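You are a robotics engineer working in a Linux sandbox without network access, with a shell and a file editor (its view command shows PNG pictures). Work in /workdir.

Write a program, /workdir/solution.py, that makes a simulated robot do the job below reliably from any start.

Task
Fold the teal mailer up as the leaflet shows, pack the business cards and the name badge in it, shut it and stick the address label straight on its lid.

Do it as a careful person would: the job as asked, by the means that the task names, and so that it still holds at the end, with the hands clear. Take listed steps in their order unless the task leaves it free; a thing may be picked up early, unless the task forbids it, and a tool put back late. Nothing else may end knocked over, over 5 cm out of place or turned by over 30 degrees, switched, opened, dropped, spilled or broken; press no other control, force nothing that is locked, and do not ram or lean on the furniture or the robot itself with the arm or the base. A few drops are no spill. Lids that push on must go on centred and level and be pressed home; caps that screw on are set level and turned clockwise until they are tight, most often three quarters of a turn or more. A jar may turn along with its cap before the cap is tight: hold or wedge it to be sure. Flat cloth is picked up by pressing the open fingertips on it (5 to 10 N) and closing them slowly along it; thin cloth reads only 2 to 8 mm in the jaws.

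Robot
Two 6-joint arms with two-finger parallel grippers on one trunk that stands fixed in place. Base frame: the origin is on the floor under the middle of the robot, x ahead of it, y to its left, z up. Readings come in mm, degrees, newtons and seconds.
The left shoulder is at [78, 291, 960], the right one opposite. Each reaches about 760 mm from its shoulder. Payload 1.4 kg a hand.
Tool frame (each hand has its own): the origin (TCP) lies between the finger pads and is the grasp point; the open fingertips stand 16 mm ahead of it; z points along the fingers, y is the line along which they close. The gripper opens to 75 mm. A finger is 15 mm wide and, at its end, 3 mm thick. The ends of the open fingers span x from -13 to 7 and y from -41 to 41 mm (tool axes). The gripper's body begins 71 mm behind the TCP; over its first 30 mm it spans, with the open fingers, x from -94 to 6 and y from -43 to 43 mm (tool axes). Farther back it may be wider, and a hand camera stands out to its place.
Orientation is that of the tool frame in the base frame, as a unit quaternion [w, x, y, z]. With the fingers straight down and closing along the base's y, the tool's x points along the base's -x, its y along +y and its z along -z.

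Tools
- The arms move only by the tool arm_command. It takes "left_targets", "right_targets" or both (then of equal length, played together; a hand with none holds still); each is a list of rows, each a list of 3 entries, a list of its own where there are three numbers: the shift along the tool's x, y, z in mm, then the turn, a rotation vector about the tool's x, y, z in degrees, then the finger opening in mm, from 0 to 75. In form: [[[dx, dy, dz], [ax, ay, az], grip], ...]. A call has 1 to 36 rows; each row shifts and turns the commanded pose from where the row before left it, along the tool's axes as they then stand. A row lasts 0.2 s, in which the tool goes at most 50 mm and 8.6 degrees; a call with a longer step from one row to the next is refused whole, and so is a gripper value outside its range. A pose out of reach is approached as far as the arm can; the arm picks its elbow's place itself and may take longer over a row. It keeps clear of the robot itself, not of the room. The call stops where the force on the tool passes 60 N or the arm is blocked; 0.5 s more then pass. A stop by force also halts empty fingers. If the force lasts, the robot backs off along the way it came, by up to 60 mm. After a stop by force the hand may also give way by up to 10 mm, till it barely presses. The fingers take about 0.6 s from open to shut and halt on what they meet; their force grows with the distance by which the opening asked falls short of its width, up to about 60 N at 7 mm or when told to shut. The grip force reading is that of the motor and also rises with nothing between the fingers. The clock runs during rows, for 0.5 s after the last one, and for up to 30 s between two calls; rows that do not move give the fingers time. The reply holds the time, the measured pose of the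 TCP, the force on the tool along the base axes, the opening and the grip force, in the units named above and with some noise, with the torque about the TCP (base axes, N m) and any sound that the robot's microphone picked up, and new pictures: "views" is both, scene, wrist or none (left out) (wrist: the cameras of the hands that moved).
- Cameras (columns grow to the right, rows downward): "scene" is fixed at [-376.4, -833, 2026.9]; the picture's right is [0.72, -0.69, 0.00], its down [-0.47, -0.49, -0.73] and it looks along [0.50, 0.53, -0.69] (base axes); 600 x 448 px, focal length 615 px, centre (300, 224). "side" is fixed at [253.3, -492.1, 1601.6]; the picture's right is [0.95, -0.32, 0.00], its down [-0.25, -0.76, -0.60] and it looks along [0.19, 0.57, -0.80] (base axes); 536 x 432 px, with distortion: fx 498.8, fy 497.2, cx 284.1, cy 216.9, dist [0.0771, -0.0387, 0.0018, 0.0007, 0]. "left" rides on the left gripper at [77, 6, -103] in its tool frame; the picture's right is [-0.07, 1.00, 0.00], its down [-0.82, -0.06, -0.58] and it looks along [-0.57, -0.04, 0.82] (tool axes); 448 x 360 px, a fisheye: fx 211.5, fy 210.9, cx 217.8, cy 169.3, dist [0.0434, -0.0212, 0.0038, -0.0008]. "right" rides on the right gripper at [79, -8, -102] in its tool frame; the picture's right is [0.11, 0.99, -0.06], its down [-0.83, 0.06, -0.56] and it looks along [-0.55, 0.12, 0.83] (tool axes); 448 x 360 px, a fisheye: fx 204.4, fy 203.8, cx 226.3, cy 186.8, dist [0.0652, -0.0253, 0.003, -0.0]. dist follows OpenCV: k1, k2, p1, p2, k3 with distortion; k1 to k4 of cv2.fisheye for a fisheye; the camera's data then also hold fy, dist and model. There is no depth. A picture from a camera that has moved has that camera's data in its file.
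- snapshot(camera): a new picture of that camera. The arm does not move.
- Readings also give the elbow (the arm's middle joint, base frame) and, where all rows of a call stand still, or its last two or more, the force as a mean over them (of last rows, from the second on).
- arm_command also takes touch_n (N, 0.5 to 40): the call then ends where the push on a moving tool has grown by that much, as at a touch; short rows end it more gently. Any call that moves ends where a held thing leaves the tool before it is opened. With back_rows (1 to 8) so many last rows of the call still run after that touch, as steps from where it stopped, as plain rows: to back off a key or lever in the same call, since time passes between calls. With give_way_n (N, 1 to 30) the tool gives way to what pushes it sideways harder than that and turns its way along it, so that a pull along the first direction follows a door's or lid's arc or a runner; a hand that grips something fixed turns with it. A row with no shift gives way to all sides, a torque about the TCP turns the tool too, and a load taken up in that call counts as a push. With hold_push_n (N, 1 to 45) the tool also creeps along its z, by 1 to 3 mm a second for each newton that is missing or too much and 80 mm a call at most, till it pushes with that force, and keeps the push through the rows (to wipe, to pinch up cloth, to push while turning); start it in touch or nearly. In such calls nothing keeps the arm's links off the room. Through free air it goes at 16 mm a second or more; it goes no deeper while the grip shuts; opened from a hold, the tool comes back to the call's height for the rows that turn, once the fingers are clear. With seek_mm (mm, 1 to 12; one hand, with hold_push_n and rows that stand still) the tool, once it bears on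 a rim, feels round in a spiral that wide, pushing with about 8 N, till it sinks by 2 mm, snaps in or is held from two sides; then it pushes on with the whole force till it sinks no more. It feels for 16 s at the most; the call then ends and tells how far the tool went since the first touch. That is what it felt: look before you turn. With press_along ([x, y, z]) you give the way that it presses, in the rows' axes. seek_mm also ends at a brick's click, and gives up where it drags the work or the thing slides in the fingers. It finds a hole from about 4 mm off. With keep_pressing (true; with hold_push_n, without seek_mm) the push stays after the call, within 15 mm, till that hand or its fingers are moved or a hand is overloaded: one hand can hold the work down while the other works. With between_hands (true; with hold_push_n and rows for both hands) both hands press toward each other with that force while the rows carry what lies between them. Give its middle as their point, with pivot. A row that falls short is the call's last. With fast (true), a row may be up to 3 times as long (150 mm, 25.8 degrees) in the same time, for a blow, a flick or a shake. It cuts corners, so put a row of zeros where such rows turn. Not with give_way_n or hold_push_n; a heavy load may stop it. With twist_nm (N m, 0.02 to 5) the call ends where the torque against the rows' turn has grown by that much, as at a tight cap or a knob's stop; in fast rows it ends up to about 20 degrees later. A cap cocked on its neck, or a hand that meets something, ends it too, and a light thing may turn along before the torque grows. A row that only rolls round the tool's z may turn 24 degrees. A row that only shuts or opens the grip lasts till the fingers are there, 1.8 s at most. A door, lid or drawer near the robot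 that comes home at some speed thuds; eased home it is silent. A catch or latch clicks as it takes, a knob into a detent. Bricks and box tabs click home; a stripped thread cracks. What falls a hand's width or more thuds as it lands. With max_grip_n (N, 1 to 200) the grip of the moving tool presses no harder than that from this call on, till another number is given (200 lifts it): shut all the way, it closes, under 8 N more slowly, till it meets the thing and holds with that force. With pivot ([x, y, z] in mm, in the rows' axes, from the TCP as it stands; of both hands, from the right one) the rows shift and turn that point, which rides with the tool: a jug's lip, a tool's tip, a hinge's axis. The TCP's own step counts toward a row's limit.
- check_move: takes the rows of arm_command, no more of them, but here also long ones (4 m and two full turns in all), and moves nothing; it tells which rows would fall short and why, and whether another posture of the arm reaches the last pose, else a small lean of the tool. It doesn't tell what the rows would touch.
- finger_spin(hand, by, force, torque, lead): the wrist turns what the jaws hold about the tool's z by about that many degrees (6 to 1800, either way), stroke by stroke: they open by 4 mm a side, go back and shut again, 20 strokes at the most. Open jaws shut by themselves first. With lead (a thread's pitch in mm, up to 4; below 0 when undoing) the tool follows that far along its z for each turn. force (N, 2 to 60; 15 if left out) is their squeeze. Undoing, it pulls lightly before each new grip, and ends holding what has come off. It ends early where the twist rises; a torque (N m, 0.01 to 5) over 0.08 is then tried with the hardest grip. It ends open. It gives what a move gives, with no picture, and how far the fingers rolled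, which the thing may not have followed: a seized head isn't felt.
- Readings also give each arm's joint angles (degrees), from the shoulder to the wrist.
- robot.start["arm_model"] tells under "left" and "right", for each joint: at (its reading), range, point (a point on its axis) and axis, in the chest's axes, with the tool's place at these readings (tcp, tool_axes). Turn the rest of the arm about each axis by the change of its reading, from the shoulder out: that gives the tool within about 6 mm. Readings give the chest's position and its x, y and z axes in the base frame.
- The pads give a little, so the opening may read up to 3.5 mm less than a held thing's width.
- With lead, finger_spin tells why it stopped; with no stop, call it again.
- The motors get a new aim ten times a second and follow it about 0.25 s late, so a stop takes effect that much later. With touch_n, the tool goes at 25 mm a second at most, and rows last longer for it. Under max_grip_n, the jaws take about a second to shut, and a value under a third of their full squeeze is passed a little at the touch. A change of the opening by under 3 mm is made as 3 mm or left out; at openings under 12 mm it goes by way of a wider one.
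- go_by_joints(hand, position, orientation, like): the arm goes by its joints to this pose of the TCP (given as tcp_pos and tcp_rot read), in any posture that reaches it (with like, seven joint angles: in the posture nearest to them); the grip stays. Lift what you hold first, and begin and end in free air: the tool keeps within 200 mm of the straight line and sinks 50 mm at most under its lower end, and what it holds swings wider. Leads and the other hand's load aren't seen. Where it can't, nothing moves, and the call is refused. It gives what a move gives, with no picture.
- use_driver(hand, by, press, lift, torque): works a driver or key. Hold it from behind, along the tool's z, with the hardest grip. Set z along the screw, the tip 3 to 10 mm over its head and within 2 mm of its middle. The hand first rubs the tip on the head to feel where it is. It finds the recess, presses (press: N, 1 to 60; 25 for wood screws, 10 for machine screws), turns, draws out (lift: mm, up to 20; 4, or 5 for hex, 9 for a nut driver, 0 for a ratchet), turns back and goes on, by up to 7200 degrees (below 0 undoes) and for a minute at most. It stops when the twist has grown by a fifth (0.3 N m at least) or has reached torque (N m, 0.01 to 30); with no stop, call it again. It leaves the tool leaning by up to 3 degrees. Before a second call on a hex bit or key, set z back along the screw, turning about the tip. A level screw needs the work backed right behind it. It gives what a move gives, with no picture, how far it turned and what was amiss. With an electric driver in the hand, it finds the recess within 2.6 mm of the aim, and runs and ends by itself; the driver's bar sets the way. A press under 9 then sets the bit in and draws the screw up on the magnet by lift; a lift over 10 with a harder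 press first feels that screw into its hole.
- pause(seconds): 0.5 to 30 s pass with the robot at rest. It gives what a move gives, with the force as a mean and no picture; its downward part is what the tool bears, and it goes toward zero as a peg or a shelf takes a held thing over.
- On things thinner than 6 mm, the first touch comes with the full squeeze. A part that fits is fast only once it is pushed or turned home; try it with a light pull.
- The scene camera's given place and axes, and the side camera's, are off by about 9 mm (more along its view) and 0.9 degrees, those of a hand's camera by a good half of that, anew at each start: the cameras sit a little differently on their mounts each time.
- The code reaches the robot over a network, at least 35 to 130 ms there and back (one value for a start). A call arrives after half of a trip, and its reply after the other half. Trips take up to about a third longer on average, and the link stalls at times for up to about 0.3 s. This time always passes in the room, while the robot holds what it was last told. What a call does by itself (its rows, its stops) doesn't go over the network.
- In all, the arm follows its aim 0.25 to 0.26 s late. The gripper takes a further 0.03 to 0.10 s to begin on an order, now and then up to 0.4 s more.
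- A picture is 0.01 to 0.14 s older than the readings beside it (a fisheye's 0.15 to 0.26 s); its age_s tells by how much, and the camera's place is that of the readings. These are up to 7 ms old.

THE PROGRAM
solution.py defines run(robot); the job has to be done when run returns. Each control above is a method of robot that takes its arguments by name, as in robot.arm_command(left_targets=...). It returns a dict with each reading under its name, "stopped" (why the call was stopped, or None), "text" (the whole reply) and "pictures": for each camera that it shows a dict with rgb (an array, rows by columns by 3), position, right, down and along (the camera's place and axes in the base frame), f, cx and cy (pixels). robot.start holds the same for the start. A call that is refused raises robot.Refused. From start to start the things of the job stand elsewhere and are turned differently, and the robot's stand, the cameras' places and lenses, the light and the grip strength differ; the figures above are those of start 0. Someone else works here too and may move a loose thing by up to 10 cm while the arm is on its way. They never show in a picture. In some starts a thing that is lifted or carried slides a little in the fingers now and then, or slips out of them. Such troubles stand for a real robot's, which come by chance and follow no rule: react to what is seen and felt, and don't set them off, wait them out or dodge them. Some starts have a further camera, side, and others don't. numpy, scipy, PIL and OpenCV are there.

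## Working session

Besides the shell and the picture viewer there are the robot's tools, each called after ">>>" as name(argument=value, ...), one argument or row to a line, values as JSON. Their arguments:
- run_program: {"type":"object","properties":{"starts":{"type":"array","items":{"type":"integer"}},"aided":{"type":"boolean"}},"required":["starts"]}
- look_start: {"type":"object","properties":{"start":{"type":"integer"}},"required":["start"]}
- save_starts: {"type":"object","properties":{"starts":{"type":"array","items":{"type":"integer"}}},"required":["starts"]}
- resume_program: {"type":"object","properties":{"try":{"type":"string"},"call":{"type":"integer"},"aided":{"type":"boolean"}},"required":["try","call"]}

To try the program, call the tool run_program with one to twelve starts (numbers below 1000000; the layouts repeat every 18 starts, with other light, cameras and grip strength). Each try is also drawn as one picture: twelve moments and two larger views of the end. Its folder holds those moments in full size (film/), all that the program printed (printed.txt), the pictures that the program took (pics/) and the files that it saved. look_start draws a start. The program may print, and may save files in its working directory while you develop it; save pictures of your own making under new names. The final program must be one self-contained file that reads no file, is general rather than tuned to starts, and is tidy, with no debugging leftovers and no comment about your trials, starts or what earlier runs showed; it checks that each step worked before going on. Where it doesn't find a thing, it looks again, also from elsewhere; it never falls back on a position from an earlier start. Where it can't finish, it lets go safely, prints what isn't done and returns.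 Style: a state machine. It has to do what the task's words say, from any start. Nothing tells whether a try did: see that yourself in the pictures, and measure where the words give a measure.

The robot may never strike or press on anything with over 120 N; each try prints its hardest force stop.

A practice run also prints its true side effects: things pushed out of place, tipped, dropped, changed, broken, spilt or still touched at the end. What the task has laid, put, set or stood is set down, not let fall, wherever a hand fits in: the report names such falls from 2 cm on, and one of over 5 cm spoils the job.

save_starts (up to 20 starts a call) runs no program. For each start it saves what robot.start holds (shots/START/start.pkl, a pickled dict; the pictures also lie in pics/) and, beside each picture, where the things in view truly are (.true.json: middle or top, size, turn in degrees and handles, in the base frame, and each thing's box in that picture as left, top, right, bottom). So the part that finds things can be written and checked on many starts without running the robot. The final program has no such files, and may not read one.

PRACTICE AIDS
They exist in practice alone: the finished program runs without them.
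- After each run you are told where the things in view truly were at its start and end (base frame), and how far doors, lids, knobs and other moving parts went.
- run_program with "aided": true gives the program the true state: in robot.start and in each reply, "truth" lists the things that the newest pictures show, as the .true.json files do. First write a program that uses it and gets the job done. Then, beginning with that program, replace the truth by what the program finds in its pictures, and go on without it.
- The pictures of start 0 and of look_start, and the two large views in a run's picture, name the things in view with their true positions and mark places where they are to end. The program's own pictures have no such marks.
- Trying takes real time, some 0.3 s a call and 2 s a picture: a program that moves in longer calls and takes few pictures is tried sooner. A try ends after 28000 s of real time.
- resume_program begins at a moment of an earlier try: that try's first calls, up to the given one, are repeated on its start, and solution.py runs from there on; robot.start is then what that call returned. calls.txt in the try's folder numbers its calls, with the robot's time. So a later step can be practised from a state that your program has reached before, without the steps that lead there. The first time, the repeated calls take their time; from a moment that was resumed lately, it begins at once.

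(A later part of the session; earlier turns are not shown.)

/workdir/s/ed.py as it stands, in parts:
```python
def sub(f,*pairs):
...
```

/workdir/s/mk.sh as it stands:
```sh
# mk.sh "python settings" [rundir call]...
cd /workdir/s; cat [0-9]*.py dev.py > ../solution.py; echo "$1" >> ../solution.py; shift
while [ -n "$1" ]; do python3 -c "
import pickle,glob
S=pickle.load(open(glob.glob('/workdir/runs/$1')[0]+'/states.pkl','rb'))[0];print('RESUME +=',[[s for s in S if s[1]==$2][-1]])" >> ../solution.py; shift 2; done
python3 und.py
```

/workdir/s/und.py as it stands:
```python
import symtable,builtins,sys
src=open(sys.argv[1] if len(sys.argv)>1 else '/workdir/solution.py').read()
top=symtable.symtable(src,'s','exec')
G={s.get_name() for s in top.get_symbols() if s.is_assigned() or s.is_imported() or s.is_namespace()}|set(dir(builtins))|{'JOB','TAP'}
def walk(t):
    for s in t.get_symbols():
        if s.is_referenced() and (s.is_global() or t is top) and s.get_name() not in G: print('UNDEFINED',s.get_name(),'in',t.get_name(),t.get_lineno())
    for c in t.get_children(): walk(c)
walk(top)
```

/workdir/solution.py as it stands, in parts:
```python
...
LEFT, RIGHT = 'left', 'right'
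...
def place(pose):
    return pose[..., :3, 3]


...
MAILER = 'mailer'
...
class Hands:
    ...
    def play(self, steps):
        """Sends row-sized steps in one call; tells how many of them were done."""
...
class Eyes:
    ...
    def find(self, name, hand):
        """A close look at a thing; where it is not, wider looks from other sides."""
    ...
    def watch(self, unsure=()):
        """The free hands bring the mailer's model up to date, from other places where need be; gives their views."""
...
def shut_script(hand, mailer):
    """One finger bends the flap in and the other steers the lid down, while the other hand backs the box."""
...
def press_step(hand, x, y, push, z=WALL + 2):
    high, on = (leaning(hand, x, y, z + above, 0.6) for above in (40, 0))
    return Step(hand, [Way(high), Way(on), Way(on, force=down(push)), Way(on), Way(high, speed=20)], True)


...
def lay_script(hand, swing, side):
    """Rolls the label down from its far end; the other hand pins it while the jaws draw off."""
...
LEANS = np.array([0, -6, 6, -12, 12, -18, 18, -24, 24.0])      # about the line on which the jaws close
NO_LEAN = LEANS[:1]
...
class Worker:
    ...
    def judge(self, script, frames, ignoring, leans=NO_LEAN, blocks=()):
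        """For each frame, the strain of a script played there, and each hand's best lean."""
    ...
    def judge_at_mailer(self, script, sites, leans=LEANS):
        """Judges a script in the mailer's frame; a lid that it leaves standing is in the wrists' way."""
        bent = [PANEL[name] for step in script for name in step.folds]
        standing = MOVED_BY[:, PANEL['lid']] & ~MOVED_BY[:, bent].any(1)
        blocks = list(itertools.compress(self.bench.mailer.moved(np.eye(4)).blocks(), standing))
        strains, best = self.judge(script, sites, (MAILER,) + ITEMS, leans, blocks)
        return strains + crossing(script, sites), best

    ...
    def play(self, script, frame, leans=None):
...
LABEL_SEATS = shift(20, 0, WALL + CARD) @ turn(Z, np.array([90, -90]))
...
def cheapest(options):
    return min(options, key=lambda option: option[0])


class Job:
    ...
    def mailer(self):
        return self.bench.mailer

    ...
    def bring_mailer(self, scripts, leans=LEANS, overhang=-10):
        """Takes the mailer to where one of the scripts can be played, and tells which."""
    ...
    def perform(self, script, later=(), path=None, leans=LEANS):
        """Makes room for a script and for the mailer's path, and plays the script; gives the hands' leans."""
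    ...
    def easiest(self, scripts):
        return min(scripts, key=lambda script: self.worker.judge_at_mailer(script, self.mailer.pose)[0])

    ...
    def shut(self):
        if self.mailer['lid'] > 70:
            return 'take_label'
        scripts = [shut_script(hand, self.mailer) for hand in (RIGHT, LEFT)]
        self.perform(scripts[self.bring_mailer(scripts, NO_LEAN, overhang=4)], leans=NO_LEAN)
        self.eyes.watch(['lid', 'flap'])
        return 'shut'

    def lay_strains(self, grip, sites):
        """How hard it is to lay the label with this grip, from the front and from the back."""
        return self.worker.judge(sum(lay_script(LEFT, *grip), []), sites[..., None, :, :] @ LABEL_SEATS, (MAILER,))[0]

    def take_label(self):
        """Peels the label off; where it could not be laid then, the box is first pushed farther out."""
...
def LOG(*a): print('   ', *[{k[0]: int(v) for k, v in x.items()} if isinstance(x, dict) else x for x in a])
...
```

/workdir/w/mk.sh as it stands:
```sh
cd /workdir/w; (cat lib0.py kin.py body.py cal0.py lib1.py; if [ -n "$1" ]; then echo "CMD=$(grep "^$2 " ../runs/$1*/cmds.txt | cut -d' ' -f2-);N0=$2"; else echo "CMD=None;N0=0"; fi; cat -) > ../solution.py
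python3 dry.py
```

```bash
cd /workdir/s && cat 70_moves.py 74_worker.py
```

```text
# ------------------------------------------------------------------- moves in the mailer's frame

Step = namedtuple('Step', 'hand ways routed width rest folds firm steer', defaults=(False, None, 0, {}, False, 0))
Step.__doc__ = """Part of a script. routed: the first waypoint is reached on a planned way. width: the
opening that has to be read after it. rest: seconds to wait then. folds: the creases' new angles.
firm: the hand pushes on till it has really reached the last waypoint. steer: the force that the
hand may add to keep to every waypoint."""
ONE_WALL, DOUBLE_WALL = (0.4, 5.0), (3.0, 16.0)
SPRING = 0.6            # the part of a bend that stays in a crease
FIRST_PEAK = 118        # as far as a wrist can twist the front wall
SET_TIME = 12           # how long a crease is held overbent


def tip(x, y, z, along, camera=(0, -1, 0)):
    """A fingertip pose, by its place, the way the fingers point and the side the camera is on."""
    return shift(x, y, z) @ facing(along, camera)


def down(newtons):
    return 0, 0, -newtons


def leaning(hand, x, y, z, lean):
    """A pose with the jaws closing along y and the hand leaning out to its own side."""
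    return tip(x, y, z, (-SIDE[hand] * lean, 0, -1), (SIDE[hand], 0, 0))


def hold_down(hand, x, y, opening, force, tilt=0.0):
    """Steps that press the card to the bench, and that leave it; with a tilt the hand leans to the front."""
    high, low, on = (shift(SIDE[hand] * x, y, z) @ turn(X, tilt) @ leaning(hand, 0, 0, 0, 0.8) for z in (70, 9, 1))
    return ([Step(hand, [Way(high, opening), Way(low, opening, speed=20), Way(on, opening), Way(on, opening, force)], True)],
            [Step(hand, [Way(on, opening), Way(high, opening, speed=20)])])


def pinch(hand, pose, opening=34, distance=60):
    return [Step(hand, [Way(pose @ shift(0, 0, -distance), opening), Way(pose, opening)] + [Way(pose)] * 4, True, ONE_WALL)]


def unpinch(hand, pose, opening=26, distance=60):
    return [Step(hand, [Way(pose)] + [Way(pose, opening)] * 3 + [Way(pose @ shift(0, 0, -distance), opening, speed=18)])]


def on_front_wall(hand, angle):
    return shift(0, -HALF_DEPTH, 0) @ turn(X, 90 - angle) @ leaning(hand, SIDE[hand] * 52, 0, 32, 0.75)


def carry_script(hand, mailer, move):
    """Takes the mailer by its front wall and sets it down so much farther on."""
    hold, raised = on_front_wall(hand, mailer['front']), shift(0, 0, 5)
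    return pinch(hand, hold) + [Step(hand, [Way(raised @ hold), Way(raised @ move @ hold)], width=ONE_WALL)] + unpinch(hand, move @ hold)


def first_fold_script(hand, mailer, tilt):
    """One open finger's flat lifts the jutting edge of the front wall; then the jaws shut on it and twist it on."""
    def at(angle, opening=0.0, push=0.0, out=0.0, above=0.0):
        edge = place(shift(SIDE[hand] * 36, -HALF_DEPTH - out, above) @ turn(X, -angle) @ shift(0, -WALL, 0))
        depth = np.interp(angle, (62, 78), (min(WIDE_OPEN * sin(tilt) - 4, 25), 24))
        slope = np.interp(angle + 2 * above, (0, 78, 180), (tilt, 12, -90))
        return Way(shift(*edge) @ turn(X, slope) @ leaning(hand, 0, opening / 2, -depth, 0.35), opening, (0, push, 0), 12 if out else 6)

    hold, leave = hold_down(OTHER[hand], 0, 40, 52, (0, -2.5, -22))
    start, rest = np.clip(mailer['front'], 0, 60), 66
    lift = [at(a, np.interp(a, (20, 78), (WIDE_OPEN, 20)), np.interp(a, (12, 45, 78), (6, 3.5, 2.3))) for a in np.linspace(start, 78, 8)]
    return (hold + [Step(hand, [at(start, lift[0].grip, 0, *away) for away in ((14, 42), (14, 18), (8, 0))] + lift[:1] + lift
                         + [at(78, 10, 2)] * 2 + [at(78)] * 3, True, ONE_WALL)]
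            + leave + [Step(OTHER[hand], [Way(leaning(OTHER[hand], -SIDE[hand] * 120, 0, 110, 0.8), 44, speed=24)]),
                       Step(hand, [at(angle) for angle in np.linspace(78, FIRST_PEAK, 5)], width=ONE_WALL, rest=SET_TIME),
                       Step(hand, [at(angle) for angle in np.linspace(FIRST_PEAK, 78, 4)], folds={'front': rest})] + unpinch(hand, at(78).pose))


def front_script(hand, mailer, peak):
    """A fingertip bends the front wall over, while the other hand holds the blank in line with it."""
    def at(angle, above=0.0):
        wall = shift(SIDE[hand] * 26, -HALF_DEPTH, above) @ turn(X, -angle)
        return Way(tip(*place(wall @ shift(0, -42, -4)), (-SIDE[hand] * 0.55, 0.3, -1), (SIDE[hand], 0, 0)), 0,
                   np.interp(angle, (75, 118, 150), (0, 2.6, 3.2)) * wall[:3, 2], 10)

    hold, leave = hold_down(OTHER[hand], 0, 75, 60, (0, -1.5, -22))
    start = mailer['front'] - 28
    return hold + [Step(hand, [at(start, 55)] + [at(a) for a in np.linspace(start, peak, 10)], True, rest=SET_TIME, firm=True),
                   Step(hand, [at(a) for a in np.linspace(peak, 58, 6)] + [at(58, 50)], folds={'front': SPRING * peak})] + leave


def under_flap(hand, angle, x=60, above=0.0, radius=188):
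    s, ahead = SIDE[hand], np.interp(angle, (13, 40, 60, 90), (0.32, 0.45, 0.45, 0.1))
    return tip(s * x, HALF_DEPTH + radius * cos(angle) + 8 * sin(min(angle, 90)), radius * sin(angle) - 20 * max(cos(angle), 0) + above,
               (-s * 0.7, ahead, -np.interp(angle, (8, 20, 28, 52), (0.6, 0.15, 0.25, 0.6))), (-s * ahead, -0.7, 0))


def lift_lid_script(hand, mailer):
    """The other hand tips the blank up by its front wall, so that this one gets under the flap and raises the lid."""
    other, s = OTHER[hand], SIDE[hand]
    wall = on_front_wall(other, mailer['front'])
    tipped = shift(-s * 220, 0, 3) @ turn(Y, -s * 8.5) @ shift(s * 220, 0, 0) @ wall
    hold, leave = hold_down(other, 30, 8, 0, (0, 1, -15), 16)
    return (pinch(other, wall)
            + [Step(hand, [Way(under_flap(hand, 8, 122, 70)), Way(under_flap(hand, 8, 122, -3))], True),
               Step(other, [Way(tipped, speed=9)], width=ONE_WALL),
               Step(hand, [Way(under_flap(hand, 8, 64, -3)), Way(under_flap(hand, 13, 56), speed=9), Way(under_flap(hand, 20, 52), speed=9)]),
               Step(other, [Way(wall, speed=9)])]
            + unpinch(other, wall) + hold
            + [Step(hand, [Way(under_flap(hand, a, 52), speed=16) for a in (28, 40, 52, 70, 90)], rest=SET_TIME),
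               Step(hand, [Way(under_flap(hand, a), speed=20) for a in (75, 55, 35)] + [Way(under_flap(hand, 35, 135))], folds={'back': 41})]
            + leave)


def back_script(hand, mailer, peak=None):
    """A fingertip tips the lid forward; with a peak it then slides down to the back wall and bends that over."""
    def at(angle, radius=188, push=0.0, x=60):
        return Way(under_flap(hand, angle, x, 0, radius), 0, (0, -min(push, 0.8), -push), 20 - 2 * push)

    hold, leave = hold_down(OTHER[hand], 192, 0, 60, down(14))
    start = mailer['back'] + 0.7 * mailer['lid'] - 12
    tipping = [at(start, x=135)] + [at(a) for a in np.linspace(start, 104, 7)]
    away = [at(80), at(65), at(65, x=135)]
    if peak is None:
        return hold + [Step(hand, tipping + away, True, folds={'back': 88})] + leave
    bending = [at(120, 188, 0.4), at(136, 188, 0.6), at(137, 125, 1.2), at(141, 88, 2.4), at(peak, 76, 4)]
    return hold + [Step(hand, tipping + bending, True, rest=SET_TIME, firm=True),
                   Step(hand, [at(138, 85, 1.2), at(120, 110, 0.4), at(100, 150)] + away, folds={'back': SPRING * peak, 'lid': 5, 'front': 74})] + leave


# By the ear's angle: how the fingers point inward and backward, their roll, and the fingertip's height.
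EAR_SWEEP = {'front': np.array([(60, 0.8, 0.75, 0, 12), (132, 0.8, 0.35, 0, 12)]),
             'back': np.array([(30, 0.9, 0.1, 0, 12), (60, 0.9, 0.75, 0, 13), (82, 0.95, 1.3, 18, 15), (105, 0.95, 1.3, 18, 15),
                               (135, 0.45, 1.15, 0, 12)])}


def ear_steps(hand, end, start, peak):
    """A fingertip sweeps an ear round its crease, low down where the card is stiffest."""
    s, k = SIDE[hand], {'front': -1, 'back': 1}[end]

    def at(angle, out=0.0, above=0.0):
        inward, backward, roll, z = (np.interp(angle, EAR_SWEEP[end][:, 0], column) for column in EAR_SWEEP[end].T[1:])
        radius = np.interp(angle, (100, 132), (38, 42))
        return Way(tip(s * (98.4 + radius * cos(angle) + out), k * (HALF_DEPTH - radius * sin(angle)), z + above, (-s * inward, backward, -1))
                   @ turn(Z, s * roll), speed=10)

    first = start - 36
    return [Step(hand, [at(first, 60, 22), at(first, 35)] + [at(a) for a in np.linspace(first, peak, 8)], True, rest=SET_TIME),
            Step(hand, [at(a) for a in np.linspace(peak, 55, 4)] + [at(55, 60, 22)], folds={f'{hand} {end} ear': 90})]


def ears_script(hand, mailer, peaks):
    other = OTHER[hand]
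    wall, upright = on_front_wall(other, mailer['front']), on_front_wall(other, 88)
    steps = pinch(other, wall) + [Step(other, [Way(upright, force=down(5))])]
    for end, peak in peaks.items():
        steps += ear_steps(hand, end, mailer[f'{hand} {end} ear'], peak)
    return steps + unpinch(other, wall)


def astride_side(hand, x, z, lean):
    """A pose with the jaws closing across a side wall, leaning out by so many degrees."""
    return tip(SIDE[hand] * x, 0, z, (-SIDE[hand] * sin(lean), np.interp(lean, (45, 63), (0.84, 0.4)), -cos(lean)))


def side_script(hand, mailer):
    """Gets under a side panel, stands it up and rolls its inner half down over the ears."""
    other, s = OTHER[hand], SIDE[hand]
    wall, upright = on_front_wall(other, mailer['front']), on_front_wall(other, 89)

    def outer_tip_at(x, z, lean, opening):
        return Way(astride_side(hand, x - opening / 2 * cos(lean), z + opening / 2 * sin(lean), lean), opening)

    def under(angle, out=0.0):
        return outer_tip_at(103 + out + radius * cos(angle), radius * sin(angle), np.interp(angle, (40, 75), (63, 50)), gape)

    def fork(lean, opening, z, inward, downward):
        return [outer_tip_at(102, z, lean, opening)._replace(force=(-s * inward, 0, -downward), speed=8)] * 3

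    curled = mailer[f'{hand} top'] + mailer[f'{hand} inner'] > 40
    steps, start, (radius, gape) = pinch(other, wall), 40, (44, 54) if curled else (95, 0)
    if mailer[f'{hand} outer'] < 35:
        edge, roll = (HALF_WIDTH, 19) if mailer[f'{other} outer'] > 45 else (220, 13)
        rolled = shift(-s * edge, 0, 0) @ turn(Y, -s * roll) @ shift(s * edge, 0, 0)
        steps += [Step(hand, [Way(astride_side(hand, 246, 64, 63))], True),
                  Step(other, [Way(upright), Way(rolled @ on_front_wall(other, 76), speed=7)], width=ONE_WALL),
                  Step(hand, [under(start)])]
    else:
        start = mailer[f'{hand} outer'] - 18
        steps += [Step(hand, [under(start, 55), under(start)], True)]
    return steps + [
        Step(other, [Way(upright, speed=6), Way(upright, force=down(9))], width=ONE_WALL),
        Step(hand, [under(a) for a in np.linspace(start, 90, 5)] + fork(50, 50, 45, 0.5, 0) + fork(25, 50, 45, 0.5, 0.8) + fork(5, 48, 40, 0.3, 1.3)
             + fork(0, 38, 28, 0.3, 1.3) + fork(0, 25, 29, 0, 0.6), folds={f'{hand} outer': 90, f'{hand} top': 87, f'{hand} inner': 93})
    ] + unpinch(other, upright) + [Step(other, [Way(leaning(other, -s * 170, -60, 120, 0.75), 26, speed=24)])]


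def squeeze_step(hand, opening):
    pose = astride_side(hand, 98, 29, 2)
    return Step(hand, [Way(pose, opening, speed=8)] * 3 + [Way(pose)] * 5, width=DOUBLE_WALL)


def lever_steps(hand):
    """The jaws lean on the doubled side wall more and more, which shears its tabs into their slots."""
    return [Step(hand, [Way(astride_side(hand, 98 + 1.1 * lean, 29, -lean), 0, down(min(0.55 * lean, 15)), 8)])
            for lean in (13, 20, 26, 31, 35, 39, 43, 47)]


def leave_side(hand, opening):
    return [Step(hand, [Way(astride_side(hand, 98, 34, 0), opening), Way(shift(0, -22, 0) @ astride_side(hand, 98, 90, 0), opening, speed=18)])]


def straddle_side(hand):
    return [Step(hand, leave_side(hand, 32)[0].ways[::-1], True)]


def on_lid(hand, x, beyond, lean, lid=-3.0, twist=0.0):
    """A pinch on the raised lid, so far beyond the flap's crease."""
    crease = shift(SIDE[hand] * x, HALF_DEPTH + 1, WALL) @ turn(X, lid) @ shift(0, 0, LID_DEPTH)
    return crease @ turn(X, twist) @ leaning(hand, 0, 0, beyond, lean)


def wing_script(hand, mailer, peak):
    """One hand steadies the lid while the other's fingertip sweeps a wing round."""
    other, s = OTHER[hand], SIDE[hand]
    lid = mailer['back'] + mailer['lid'] - 90

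    def at(angle, radius=36.0):
        heading = 17 + 0.4 * max(0, angle - 40)
        return Way(tip(s * (LID_HALF_WIDTH + radius * cos(angle)), 61 - radius * sin(angle), 120,
                       (-s * cos(heading), sin(heading), -0.4)), speed=10)

    first = mailer[f'{hand} wing'] - 45
    clear, hold = on_lid(other, 120, 36, 1.2, lid), on_lid(other, 55, -14, 1.2, lid)
    return [Step(other, [Way(clear, 45), Way(hold, 45)] + [Way(hold)] * 4 + [Way(on_lid(other, 55, -14, 1.2), force=down(3))], True, ONE_WALL),
            Step(hand, [Way(shift(s * 55, 0, 0) @ at(first, 42).pose), at(first, 42)] + [at(a) for a in np.linspace(first + 20, peak, 9)],
                 True, rest=SET_TIME),
            Step(hand, [at(150), at(120, 42), at(85, 50), at(60, 90)], folds={f'{hand} wing': 97}),
            Step(other, [Way(hold)] + [Way(hold, 45)] * 3 + [Way(clear, 45, speed=18)])]


def flap_script(hand, mailer, peak):
    """One hand pinches the tuck flap and twists it forward, while the other holds the box."""
    def at(twist, lid=mailer['back'] + mailer['lid'] - 90):
        return on_lid(hand, 20, 18, 1.0, lid, twist)

    other, start, rest = OTHER[hand], mailer['flap'], SPRING * peak
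    wall = on_front_wall(other, 90)
    bend = [Way(at(twist, np.interp(twist, (0, 60, 110), (-3, -14, -24))), 0, (0, 0.6, -2), 8) for twist in np.linspace(start, peak, 5)]
    return (pinch(other, wall) + [Step(other, [Way(wall, force=down(9))])] + pinch(hand, at(start), 45, 85)
            + [Step(hand, bend, width=ONE_WALL, rest=SET_TIME, folds={'flap': rest, 'lid': 0})]
            + unpinch(hand, at(rest, 0), 20, 75) + unpinch(other, wall))


def tuck_stages(lid, flap):
    """The way of tucking in: the lid's angle, the flap's, how far down the flap the finger is, and the hand's tilt.

    A lid that stands stiffly bears a fingertip on the flap's face. One that hangs ajar would give way
    to that, so there the finger's flat draws the flap in by its edge."""
    if lid < 36:
        held = 1.5 * max(lid, 0) + 2
        tilt = 5 + 0.45 * held
        corners = [(lid, flap, 42, tilt), (held, 84, 42, tilt), (held, 114, 38, tilt)]
    else:
        corners = [(lid, flap, 62, np.clip(lid + flap - 100, 3, 20)), (50, max(flap, 72), 65, 13), (49, 92, 65, 17), (47, 115, 64, 20), (49, 116, 42, 27)]
    corners = np.array(corners + [(58, 116, 38, 30), (70, 115, 33, 26), (76, 110, 24, 15), (83, 102, 11, 6)])
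    return np.vstack([np.linspace(a, b, 1 + int(norm((b - a) * [1.3, 1, 1, 0]) / 9), endpoint=False)
                      for a, b in zip(corners, corners[1:])] + [corners[-1]])


def shut_script(hand, mailer):
    """One finger bends the flap in and the other steers the lid down, while the other hand backs the box."""
    hinge = shift(-SIDE[hand] * 20, HALF_DEPTH, WALL)

    def by_flap(lid, flap, radius, tilt, slack=0.0, above=0.0):
        near = (place(turn(X, lid) @ shift(0, 0, LID_DEPTH) @ turn(X, flap) @ shift(0, 1.5, min(radius, FLAP)))
                + place(turn(X, tilt) @ shift(0, 0, min(FLAP - radius, 0))))
        span = (1 - near @ [0, cos(lid), sin(lid)]) / cos(lid - tilt)
        opening = min(span + slack, WIDE_OPEN)
        return Way(hinge @ shift(*near + above * UP) @ turn(X, tilt) @ leaning(hand, 0, (opening - slack * (radius > FLAP)) / 2, 0, 0.3), opening, speed=7)

    def on_top(push, above=0.0):
        return Way(leaning(hand, place(hinge)[X], -36, WALL + above, 0.3), 62, down(push), 7 + above / 6)

    def behind(x, gap, z, push=0.0):
        return Way(tip(-s * x, HALF_DEPTH + 5 + gap, z, (s * 0.9, -0.03, -1)), 0, down(push))

    other, s = OTHER[hand], SIDE[hand]
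    stages = tuck_stages(mailer['back'] + mailer['lid'] - 90, mailer['flap'])
    return [Step(other, [behind(150, 30, 50), behind(25, 16, 10), behind(25, 0, 6), behind(25, 0, 0), behind(25, 0, 0, 10)], True),
            Step(hand, [by_flap(*stages[0], 10, above) for above in (40, 2)], True),
            Step(hand, [by_flap(*stage) for stage in stages[1:]], steer=7),
            Step(hand, [on_top(3), on_top(8)], rest=SET_TIME),
            Step(hand, [on_top(0), on_top(0, 70)], folds={'lid': 88, 'flap': 92}),
            Step(other, [behind(25, 0, 0), behind(25, 16, 12), behind(150, 30, 50)])]


def push_script(hand, distance):
    """The open fingertips push the shut box away by its front wall."""
    def at(y, z, speed=8):
        return Way(tip(0, y - HALF_DEPTH - 19, z, (0, 0.15, -1)), WIDE_OPEN, speed=speed)

    return [Step(hand, [at(-22, 80), at(-12, 40), at(distance, 40), at(distance - 12, 40), at(distance - 30, 85, 18)], True)]


def press_step(hand, x, y, push, z=WALL + 2):
    high, on = (leaning(hand, x, y, z + above, 0.6) for above in (40, 0))
    return Step(hand, [Way(high), Way(on), Way(on, force=down(push)), Way(on), Way(high, speed=20)], True)


# ------------------------------------------------------------------------------ playing scripts

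LEANS = np.array([0, -6, 6, -12, 12, -18, 18, -24, 24.0])      # about the line on which the jaws close
NO_LEAN = LEANS[:1]


def key_ways(script, hand):
    """Poses and openings that stand for all of a hand's waypoints."""
    ways = [way for step in script if step.hand == hand for way in step.ways]
    marks = np.array([(way.pose[:3] * [70, 70, 70, 1]).ravel() for way in ways])
    chosen = [0]
    while (gaps := norm(marks[:, None] - marks[chosen], axis=-1).min(1)).max() > 22:
        chosen.append(gaps.argmax())
    return np.array([ways[k].pose for k in chosen]), np.array([ways[k].grip for k in chosen])


def crossing(script, frames):
    """For each frame, the strain of a gripper coming close to the other arm in a script."""
    latest, gaps = {}, np.inf
    for step in script:
        for way in (step.ways[0], step.ways[len(step.ways) // 2], step.ways[-1]):
            joints = pushing_joints(step.hand, joints_for(step.hand, frames @ way.pose)[0], frames[..., :3, :3] @ way.force)
            centres, radii = body_spheres(step.hand, joints, way.grip, True)
            latest[step.hand] = [(centres[..., part, :], radii[part]) for part in (GRIPPER, BERTH)]
            for (gripper, _), (_, berth) in itertools.permutations(latest.values(), 2):
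                gaps = np.minimum(gaps, sphere_gap(gripper, berth))
    return 2 * np.clip(10 - gaps, 0, 10)


class Worker:
    """Judges where a script can be played, and plays it."""

    def __init__(self, hands):
        self.hands, self.bench = hands, hands.bench

    def strains(self, hand, poses, grips, ignoring, frames=None, blocks=()):
        """For each pose: 0 if it is well in reach and clear of everything, else the more the worse."""
        joints, margin = joints_for(hand, poses)
        centres, radii = body_spheres(hand, joints, grips)
        gaps = (self.bench.distance(centres, ignoring) - radii).min(-1)
        above = np.delete(self.bench.above_top(centres) - radii, TIP_SPHERES, -1).min(-1)
        for block in blocks:
            hand_gaps = distance_to_block(carry(inv(frames), centres), *block) - radii
            gaps = np.minimum(gaps, 7 + np.delete(hand_gaps, TIP_SPHERES, -1).min(-1) / 3)
        return 4 * np.maximum(6 - margin, 0) + 3 * np.maximum(12 - gaps, 0) + 3 * np.maximum(2 - above, 0)

    def judge(self, script, frames, ignoring, leans=NO_LEAN, blocks=()):
        """For each frame, the strain of a script played there, and each hand's best lean."""
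        total, best, frames = 0, {}, frames[..., None, :, :]
        for hand in {step.hand for step in script}:
            poses, grips = key_ways(script, hand)
            strains = np.array([self.strains(hand, frames @ poses @ turn(Y, lean), grips, ignoring, frames, blocks).max(-1)
                                + 0.6 * abs(lean) for lean in leans])
            total, best[hand] = total + strains.min(0), leans[strains.argmin(0)]
        return total, best

    def judge_at_mailer(self, script, sites, leans=LEANS):
        """Judges a script in the mailer's frame; a lid that it leaves standing is in the wrists' way."""
        bent = [PANEL[name] for step in script for name in step.folds]
        standing = MOVED_BY[:, PANEL['lid']] & ~MOVED_BY[:, bent].any(1)
        blocks = list(itertools.compress(self.bench.mailer.moved(np.eye(4)).blocks(), standing))
        strains, best = self.judge(script, sites, (MAILER,) + ITEMS, leans, blocks)
        return strains + crossing(script, sites), best

    def sweeps(self, script, frame, leans):
        """For each hand, the spheres (x, y, z, radius) that cover its arm's way through a script."""
        spheres = {}
        for hand, lean in leans.items():
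            poses, grips = key_ways(script, hand)
            centres, radii = body_spheres(hand, joints_for(hand, frame @ poses @ turn(Y, lean))[0], grips)
            spheres[hand] = np.c_[centres.reshape(-1, 3), np.tile(radii, len(poses))]
        return spheres

    def withdraw(self, hand):
        """Lets go of the mailer, if the hand is at it, and draws the fingers out the way they point."""
        arm = self.hands[hand]
        if self.bench.clearance(*arm.spheres(arm.joints, arm.width)) > 20:
            return
        here, opening = arm.pose, min(arm.width + 22, WIDE_OPEN) if arm.width > arm.aim.grip + 0.3 else arm.width
        poses = shift(*(60 * unit(UP * np.c_[[0.3, 0.8, 2, 6]] - here[:3, 2])).T) @ here
        strains = self.strains(hand, poses, opening, (MAILER,) + ITEMS)
        self.hands.follow(hand, [Way(here, arm.aim.grip)] + [Way(here, opening)] * 3 + [Way(poses[strains.argmin()], opening)])

    def play(self, script, frame, leans=None):
        for step in script:
            lean = turn(Y, leans[step.hand] if leans else 0)
            ways = [way._replace(pose=frame @ way.pose @ lean, force=frame[:3, :3] @ way.force) for way in step.ways]
            if step.routed:
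                self.hands.go(step.hand, ways[0].pose, ways[0].grip)
                self.hands.settle(step.hand)
                ways = ways[1:]
            if step.steer:
                self.hands.steer(step.hand, ways, step.steer)
            else:
                self.hands.follow(step.hand, ways)
            if step.firm:
                self.hands.press_on(step.hand)
            if step.width and not step.width[0] < self.hands[step.hand].width < step.width[1]:
                raise Setback(f'the {step.hand} hand does not hold what it should')
            if step.rest:
                self.hands.wait(step.rest)
            self.bench.mailer = self.bench.mailer.folded(step.folds)
```

```bash
cd /workdir/s && cat 65_eyes.py 72_handling.py; sed -n 232,256p 60_motion.py; cat e.sh ed.py
```

```text
# ------------------------------------------------------------------------------------- looking

SIGHT_LINE = 19                                 # the middle of the unhidden field, above a camera's axis
SURE = 0.28                                     # least score of a thing that is really seen


class Eyes:
    """Keeps the bench model true, with the cameras on the hands."""
    LOOKOUTS = ((330, 480), (430, 300), (400, 100), (300, 30), (300, 200))

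    def __init__(self, hands):
        self.hands, self.bench, self.random = hands, hands.bench, hands.random
        self.fixed = {'floor'}                  # creases that can no longer move

    def look_round(self, hand):
        views = []
        for x, y in self.LOOKOUTS:
            self.hands.go(hand, lookout(hand, x, -y * SIDE[hand], 1000), WIDE_OPEN)
            views.append(self.hands.look(hand))
        return views

    def calibration_poses(self, hand, blank, count):
        """Varied poses over the blank from which a hand's camera sees most of it."""
        arm, random, tries = self.hands[hand], self.random, 5000
        tips = random.uniform([300, -170, 70], [560, 170, 230], (tries, 3))
        tips += [0, place(blank)[Y] / 2 - 60 * SIDE[hand], place(blank)[Z]]
        poses = (shift(*tips.T) @ turn(X, SIDE[hand] * random.uniform(-15, 65, tries))
                 @ turn(Y, 180 - random.uniform(-15, 55, tries)) @ turn(Z, random.uniform(-180, 180, tries)))
        joints, margin = joints_for(hand, poses)
        seen = arm.camera.share_seen(poses @ arm.mount, carry(blank, EDGE_POINTS[::12]))
        good = np.flatnonzero((margin > 8) & (seen > 0.5))
        good = good[self.hands.clearance(hand, joints[good], WIDE_OPEN) > 25]
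        if len(good) < count:
            raise Setback('the blank lies out of sight')
        scaled, chosen = joints[good] / [15, 15, 25, 35, 25, 50], [0]
        while len(chosen) < count:
            chosen.append(norm(scaled[:, None] - scaled[chosen], axis=-1).min(1).argmax())
        left, tour, at = list(good[chosen]), [], arm.joints
        while left:
            tour.append(left.pop(np.abs(joints[left] - at).max(1).argmin()))
            at = joints[tour[-1]]
        return poses[tour]

    def circle_blank(self, hand):
        """One hand's pictures of the bench and the flat blank, and the blank's rough pose."""
        views = self.look_round(hand)
        (share, blank), view = max(((find_blank(view, self.bench.height), view) for view in views), key=lambda f: f[0][0])
        if share < 0.4:
            raise Setback('no flat mailer is to be seen')
        blank = view.pose @ inv(sight_blank(view, blank).camera)
        self.bench.corner[Z, 3] = place(blank)[Z]
        over_blank = norm(GRID[..., :2] - place(blank)[:2], axis=-1) < 120
        self.bench.set_clutter(np.where(over_blank, 20, self.bench.clutter))
        for pose in self.calibration_poses(hand, blank, 30):
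            self.hands.go(hand, pose)
            views.append(self.hands.look(hand))
        self.hands.park(hand)
        return views, blank

    def survey(self):
        """Calibrates both arms on the flat blank, finds the things and maps the bench."""
        hands, bench = self.hands, self.bench
        for hand in sorted(HANDS, key=lambda hand: SIDE[hand] * place(hands[hand].pose)[Y]):
            hands.park(hand)
        (left, blank), (right, _) = (self.circle_blank(hand) for hand in HANDS)
        guesses = {view: find_blank(view, bench.height)[1] for view in left + right}
        for _ in range(2):
            surveys = [ArmSurvey(views, [sight_blank(view, guesses[view]) for view in views]) for views in (left, right)]
            (hands[LEFT].errors, hands[RIGHT].errors), blank = calibrate(surveys, blank)
            for view in guesses:
                hands[view.hand].correct(view)
                guesses[view] = blank
        for survey in surveys:
            arm = hands[survey.hand]
            arm.aim = Way(arm.pose, WIDE_OPEN)
            if ((survey.misses(arm.errors, blank) ** 2).sum(1) > 40).mean() > 0.25:
                raise Setback('the pictures of the blank do not agree')
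        bench.mailer = Mailer(blank)
        bench.corner[Z, 3] = place(blank)[Z] - CARD / 2
        wide = len(self.LOOKOUTS)
        for name in (CARDS, BADGE, LABEL):
            top = bench.height + LOOKS[FEEDER if name == LABEL else name].size[Z]
            if not (self.spot(name, left[:wide] + right[:wide], top) or self.spot(name, left[wide:] + right[wide:], top)):
                raise Setback(f'no {name} to be seen')
        bench.corner, heights = map_bench(left + right, bench.mailer, bench.things.values())
        bench.set_clutter(heights)

    def viewpoint(self, hand, points, direction, distance):
        """A pose from which a hand's camera sees some points from about this direction and distance, or None."""
        arm, random, count = self.hands[hand], self.random, 1500
        toward = unit(unit(direction) + random.normal(0, 0.3, (count, 3)) * random.uniform(0, 1.6, (count, 1)))
        ranges = distance * random.uniform(0.92, 1.35, count)
        cameras = (shift(*((points.min(0) + points.max(0)) / 2 + toward * ranges[:, None]).T)
                   @ turn(Z, atan(toward[:, Y], toward[:, X])) @ turn(Y, 180 + np.degrees(np.arccos(toward[:, Z])))
                   @ turn(Z, random.uniform(0, 360, count)) @ turn(X, -SIGHT_LINE))
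        poses = cameras @ inv(arm.mount)
        joints, margin = joints_for(hand, poses)
        costs = (60 * norm(toward - unit(direction), axis=1) + 40 * np.abs(ranges / distance - 1) + 0.12 * np.abs(joints[:, 5])
                 + 0.05 * np.abs(joints - arm.joints).max(1) - 150 * arm.camera.share_seen(cameras, points))
        costs[(margin < 8) | (self.hands.clearance(hand, joints, WIDE_OPEN) < 32)] = np.inf
        return None if np.isinf(costs.min()) else poses[costs.argmin()]

    def aim(self, hand, points, direction, distance):
        pose = self.viewpoint(hand, points, direction, distance)
        if pose is None:
            raise Setback('there is no place to look from')
        self.hands.go(hand, pose, WIDE_OPEN)

    def note(self, thing):
        if thing.name == LABEL and place(thing.pose)[Z] > self.bench.height + LOOKS[FEEDER].size[Z] - 7:
            if thing.pose[:3, 0] @ self.bench.corner[:3, 0] < 0:
                thing = thing._replace(pose=thing.pose @ turn(Z, 180))
            self.bench.things[FEEDER] = Thing(FEEDER, thing.pose @ shift(FEEDER_BEHIND_LABEL, 0, 0), 1.0)
        self.bench.things[thing.name] = thing
        return thing

    def spot(self, name, views, top):
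        """Searches pictures for a thing whose top lies at this height, and notes it."""
        score, thing = max((spot_thing(name, view, top) for view in views), key=lambda find: find[0])
        return self.note(thing) if score > SURE else None

    def find(self, name, hand):
        """A close look at a thing; where it is not, wider looks from other sides."""
        top = place(self.bench.things[name].pose)[Z]
        for distance, stray in ((210, 0), (320, 0), (320, 0.5), (360, 0.5), (360, 0.8)):
            for _ in range(2):
                last = place(self.bench.things[name].pose)
                direction = UP + 0.3 * unit(SHOULDER[hand] - last) + self.random.normal(0, stray, 3) * [1, 1, 0]
                self.aim(hand, last[None], direction, distance)
                thing = self.spot(name, [self.hands.look(hand)], top)
                if thing is None:
                    break
                if distance == 210 and norm(place(thing.pose) - last) < 40:
                    return thing
                distance, stray = 210, 0
        raise Setback(f'no {name} to be seen')

    def still_there(self, name, hand):
        """Whether, seen from where the hand is, a thing lies where it lay before."""
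        before = self.bench.things[name]
        share, thing = fit_thing(before, [self.hands.look(hand)])
        return share > 0.45 and norm(place(thing.pose) - place(before.pose)) < 7

    def slip_of_label(self, holder):
        """How the held label has shifted and turned in the jaws, as the other hand sees it against the lid."""
        label, hand = self.hands[holder].held(), OTHER[holder]
        finds = [(0.45, label)]
        for distance in (200, 240, 220, 270, 250):
            pose = self.viewpoint(hand, label.corners(), UP + 0.3 * (label.pose[:3, 2] - [0, SIDE[hand], 0]), distance)
            if pose is None or unit(place(pose @ self.hands[hand].mount - label.pose)) @ label.pose[:3, 2] < 0.55:
                continue
            self.hands.go(hand, pose, WIDE_OPEN)
            view = self.hands.look(hand)
            finds += [fit_thing(label._replace(pose=label.pose @ shift(-27, 0, 0) @ turn(Z, yaw) @ shift(27, 0, 0)), [view], (6, 6, 3, 5, 5, 8))
                      for yaw in (0, -8, 8, -16, 16, -24, 24)]
            if max(share for share, _ in finds) > 0.7:
                break
        share, seen = max(finds, key=lambda find: find[0])
        slip = inv(label.pose) @ seen.pose
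        LOG('held', len(finds) // 7, '%.2f' % share, place(slip), rotvec_of(slip))
        return shift(*place(slip)[:2], 0) @ turn(Z, yaw_of(slip))

    def watch(self, unsure=()):
        """The free hands bring the mailer's model up to date, from other places where need be; gives their views."""
        seen = self.bench.mailer
        free = sorted((hand for hand in HANDS if self.hands[hand].load is None), key=lambda hand: apart(self.hands[hand].pose, seen.pose))
        for stray in (0, 0.2, 0.4, 0.6):
            aimed_at, points = seen, seen.edges()[0][::10]
            for hand in free:
                self.aim(hand, points, self.random.normal((-0.35, -0.7 * SIDE[hand], 1), (stray, stray, 0)),
                         150 + 0.28 * norm(np.ptp(points, axis=0)) + 100 * stray)
            views = [self.hands.look(hand) for hand in free]
            error, seen = self.track(views, unsure)
            if error < 0.12:
                self.bench.mailer = seen
                if apart(seen.pose, aimed_at.pose)[0] < 40:
                    return views
        raise Setback('the mailer is not to be made out')

    def track(self, views, unsure):
        held = [self.hands[hand].held() for hand in HANDS if self.hands[hand].load]
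        packed = [item._replace(pose=self.bench.mailer.pose @ item.pose) for item in self.bench.packed.values()]
        for view, thing in itertools.product(views, [*self.bench.things.values(), *held, *packed]):
            view.overlook(thing)
        return find_mailer(self.bench.mailer, views, set(unsure) - self.fixed, set(PANEL) - self.fixed, self.random)


# ----------------------------------------------------------------------- moves in a thing's frame

def on_item(item, half_turn, tilt):
    """A grip across an item's width, with the hand leaning back along its length."""
    return turn(Z, half_turn) @ shift(2, 0, 3 + 7 * abs(sin(tilt)) - item.size[Z]) @ turn(Y, 180 - tilt)


def pick_script(hand, item, hold):
    """Brings the open jaws down round an item."""
    wide = min(item.size[Y] + 22, WIDE_OPEN)
    return [Step(hand, [Way(shift(0, 0, 45) @ hold, wide)], True), Step(hand, [Way(hold, wide, speed=10)] * 2)]


def put_script(hand, grip, hold, depth, seat=np.eye(4)):
    """Brings an item in along its length, so much above its seat, and sets it down."""
    def at(x, z, opening=grip, back=0.0, speed=8):
        return Way(seat @ shift(x, 0, z) @ hold @ shift(0, 0, -back), opening, speed=speed)

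    loose = min(grip + 16, WIDE_OPEN)
    return [Step(hand, [at(-24, depth + 8)], True),
            Step(hand, [at(-3, depth), at(-3, depth / 2), at(0, 2.5), at(0, 2.5)]),
            Step(hand, [at(0, 2.5, loose)] * 4 + [at(0, depth - 15, loose, 25, 12)])]


def seat_in_mailer(item):
    """Where an item's top belongs: against the back wall, clear of where the wings and the flap come down."""
    return shift({CARDS: 34, BADGE: -38}[item.name], HALF_DEPTH - item.size[X] / 2, item.size[Z] + CARD / 2) @ turn(Z, 90)


def rake_frames(item, headings):
    """Frames beyond the item's edges in these directions from its middle, with x pointing away from it."""
    edges = np.minimum(*(item.size[:2, None] / 2 / np.maximum(np.abs([cos(headings), sin(headings)]), 0.01)))
    return item.pose @ turn(Z, headings) @ shift(edges + 8, 0, 0)


def rake_script(hand, length, tilt, roll):
    """The shut fingers bear on an item's edge from beyond it and draw it along."""
    def at(x, z, tilt):
        return shift(x, 0, z) @ turn(Y, 180 - tilt) @ turn(Z, roll)

    after, end = min(tilt, max(tilt - 15, 15)), -length - 12
    return [Step(hand, [Way(at(-10, 35, tilt))], True),
            Step(hand, [Way(at(2, 5, tilt)), Way(at(2, -7, tilt), force=down(1.5)), Way(at(end, -8, after), force=down(1.5), speed=9),
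                        Way(at(end + 5, -6, after)), Way(at(end + 5, 40, after))])]


def on_label(x, z, swing, pitch, side, back=0.0):
    """Jaws round the label's free end; with a swing they come from aside and take a corner."""
    corner = -16 * np.clip(swing / 30, -1, 1)
    return shift(x, corner, z) @ turn(Z, swing) @ tip(-back, 0, 0, (cos(pitch), 0, -sin(pitch)), (0, side, 0))


def peel_script(hand, swing, pitch, side):
    def at(x, z, back=0.0, pitch=pitch):
        return on_label(x, z, swing, pitch, side, back)

    return [Step(hand, [Way(at(-27, 14, 38), 26)], True),
            Step(hand, [Way(at(-27, 2, 24), 24), Way(at(-27, 0), 24, speed=8), Way(at(-27, 0), 24)]),
            Step(hand, [Way(at(-27, 0), 12)] + [Way(at(-27, 0))] * 4
                 + [Way(at(-25, 10), speed=5), Way(at(-21, 25), speed=5), Way(at(-17, 45), speed=5), Way(at(-20, 85), speed=8)])]


def lay_script(hand, swing, side):
    """Rolls the label down from its far end; the other hand pins it while the jaws draw off."""
    def at(x, z, pitch, back=0.0):
        return on_label(x, z, swing, pitch, side, back)

    return ([Step(hand, [Way(at(-19, 65, 18))], True)],
            [Step(hand, [Way(at(-19, 50, 30), speed=8)] + [Way(at(*stage), speed=5) for stage in ((-19, 36, 30), (-24, 20, 25), (-28, 6, 22))])],
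            [Step(hand, [Way(at(-28, 9, 22), 12)] * 4 + [Way(at(-28, 9, 22, 30), 12, speed=5), Way(at(-28, 35, 22, 70), 12)])])


def pin_steps(hand, seat):
    """Steps that hold the label's far half down on the lid, and that leave it."""
    high, on = (leaning(hand, *place(seat @ shift(16, 0, z)), 0.9) for z in (35, 1))
    return [Step(hand, [Way(high), Way(on), Way(on, force=down(6))], True)], [Step(hand, [Way(on), Way(high)])]


                extra /= max(1, norm(extra) / most)
                if norm(lag) < 4.5:
                    break
            if norm(lag) > 16:
                raise Setback(f'something holds the {hand} hand back')

    def grasp(self, hand, width, force):
        """Closes the jaws on a carton, limited in force against a stiff one and in travel against a soft one."""
        arm = self[hand]
        for opening in width - np.array([3.4, 3.6, 4.2, 5]):
            arm.squeeze = TOUCHING_GRIP
            self.follow(hand, [arm.aim._replace(grip=opening)] * 3)
            arm.squeeze = force
            self.follow(hand, [arm.aim] * 2)
            LOG('grasp', opening, arm.width, arm.grip_force)
            if arm.grip_force > LEAST_GRIP and arm.width < width + 2:
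                arm.held_width = arm.width
                return
            self.follow(hand, [arm.aim._replace(grip=width + 12)] * 2)
        raise Setback(f'the {hand} hand finds nothing to hold')

    def let_go(self, hand, slack):
        """Halves a hand's push and squeeze without moving it, opens the jaws, and ends the push."""
        arm = self[hand]
        here, opening = arm.pose, min(arm.width + slack, WIDE_OPEN)
# events only: setbacks, notes, sounds, label figures, repeated states
for d in $(ls -d /workdir/runs/$1_start$2* | sort -V); do echo -n "== $(basename $d): "
awk '/^#/{ if (NF==3) {c[$3]++; if (!($3 in o)) {o[$3]=++n; nm[n]=$3}; at=$1} ; next} /^ *(T|site|leans|easiest|\.[0-9]|label|~.*address)/{next} /^ *M /{ if ($0 !~ /\?0\.(0[5-9]|[1-9])/) next} /heard: (click,? ?)+$/{next} {sub(/^ +/,""); printf "%s%s|", ($0 ~ /^[a-z_]+:/ ? at " " : ""), $0} END{for(i=1;i<=n;i++) printf " %s%d", substr(nm[i], index(nm[i],"_")+1, 3), c[nm[i]]; print ""}' $d/out.txt | sed 's/forearm leant on something, up to/leant/g' | cut -c1-${3:-900}; done
def sub(f,*pairs):
    import glob
    f=glob.glob('/workdir/s/'+f+'*.py')[0];s=open(f).read()
    for a,b in zip(pairs[::2],pairs[1::2]):
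        if '…' in a:
            p,q=a.split('…');assert s.count(p)==1,(f,s.count(p),p);i=s.index(p);j=s.index(q,i+len(p));s=s[:i]+b+s[j:]
        else: assert s.count(a)==1,(f,s.count(a),a);s=s.replace(a,b)
    open(f,'w').write(s)
```

```bash
cd /workdir/s && cat > /tmp/e.py <<'EOF'
from ed import sub
sub('80', "'fold_flap', 'shut', 'take_label',", "'fold_flap', 'shut', 'press_lid', 'take_label',",
"""    def easiest(self, scripts):
        return min(scripts, key=lambda script: self.worker.judge_at_mailer(script, self.mailer.pose)[0])
""", """    def easiest(self, scripts, leans=LEANS):
        return min(scripts, key=lambda script: self.worker.judge_at_mailer(script, self.mailer.pose, leans)[0])
""",
"    def shut(self):…    def lay_strains(", '''    def shut(self):
        """Tucks the flap in. Under a lid that hangs ajar the box can't be carried, so then it stays where it is."""
        if self.mailer['lid'] > 70:
            return 'press_lid'
        scripts = [shut_script(hand, self.mailer) for hand in (RIGHT, LEFT)]
        ajar = self.mailer['lid'] > 25
        self.perform(self.easiest(scripts, NO_LEAN) if ajar else scripts[self.bring_mailer(scripts, NO_LEAN, overhang=4)], leans=NO_LEAN)
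        self.eyes.watch(['lid', 'flap'])
        return 'shut'

    def press_lid(self):
        if self.mailer['lid'] > 84 or self.visits['press_lid'] > 2:
            return 'take_label'
        self.perform(self.easiest([[press_step(hand, 0, -36, 8)] for hand in (RIGHT, LEFT)]))
        self.eyes.watch(['lid', 'flap'])
        return 'shut'

''',
"    def lay_strains(self, grip, sites):…    def take_label(", "",
"    def return_label(self):", '''    def lay_strains(self, grip, sites):
        """How hard it is to lay the label with this grip, from the front and from the back."""
        return self.worker.judge(sum(lay_script(LEFT, *grip), []), sites[..., None, :, :] @ LABEL_SEATS, (MAILER,))[0]

    def return_label(self):''',
"""        self.worker.play(pin, self.mailer.pose)
        self.worker.play(leave, frame)
""", """        try:
            self.worker.play(pin, self.mailer.pose)
        finally:
            self.worker.play(leave, frame)
""",
"        cost, push, peel, swing, side = cheapest(options)\n        LOG('label', cost,", "        _, push, peel, swing, side = cheapest(options)\n        LOG('label', _,")
sub('65', "        share, seen = max(finds, key=lambda find: find[0])", "        _, seen = max(finds, key=lambda find: find[0])", "'%.2f' % share, place(slip)", "'%.2f' % _, place(slip)")
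EOF
PYTHONPATH=. python3 /tmp/e.py && cat > fin.sh <<'EOF'
cd /workdir/s; cat [0-9]*.py | grep -v '^ *LOG(' > ../solution.py; python3 und.py; python3 -m pyflakes ../solution.py 2>/dev/null; wc ../solution.py
EOF
sh fin.sh; sh mk.sh "VERBOSE=0"; free -m; df -h /workdir | tail -1; du -sh /workdir/runs
```

```text
  2557  15582 132830 ../solution.py
               total        used        free      shared  buff/cache   available
Mem:            3984         387        3640          13         162        3597
Swap:              0           0           0
/dev/vda        252G  6.6G   75G   9% /
5.0G	/workdir/runs
```

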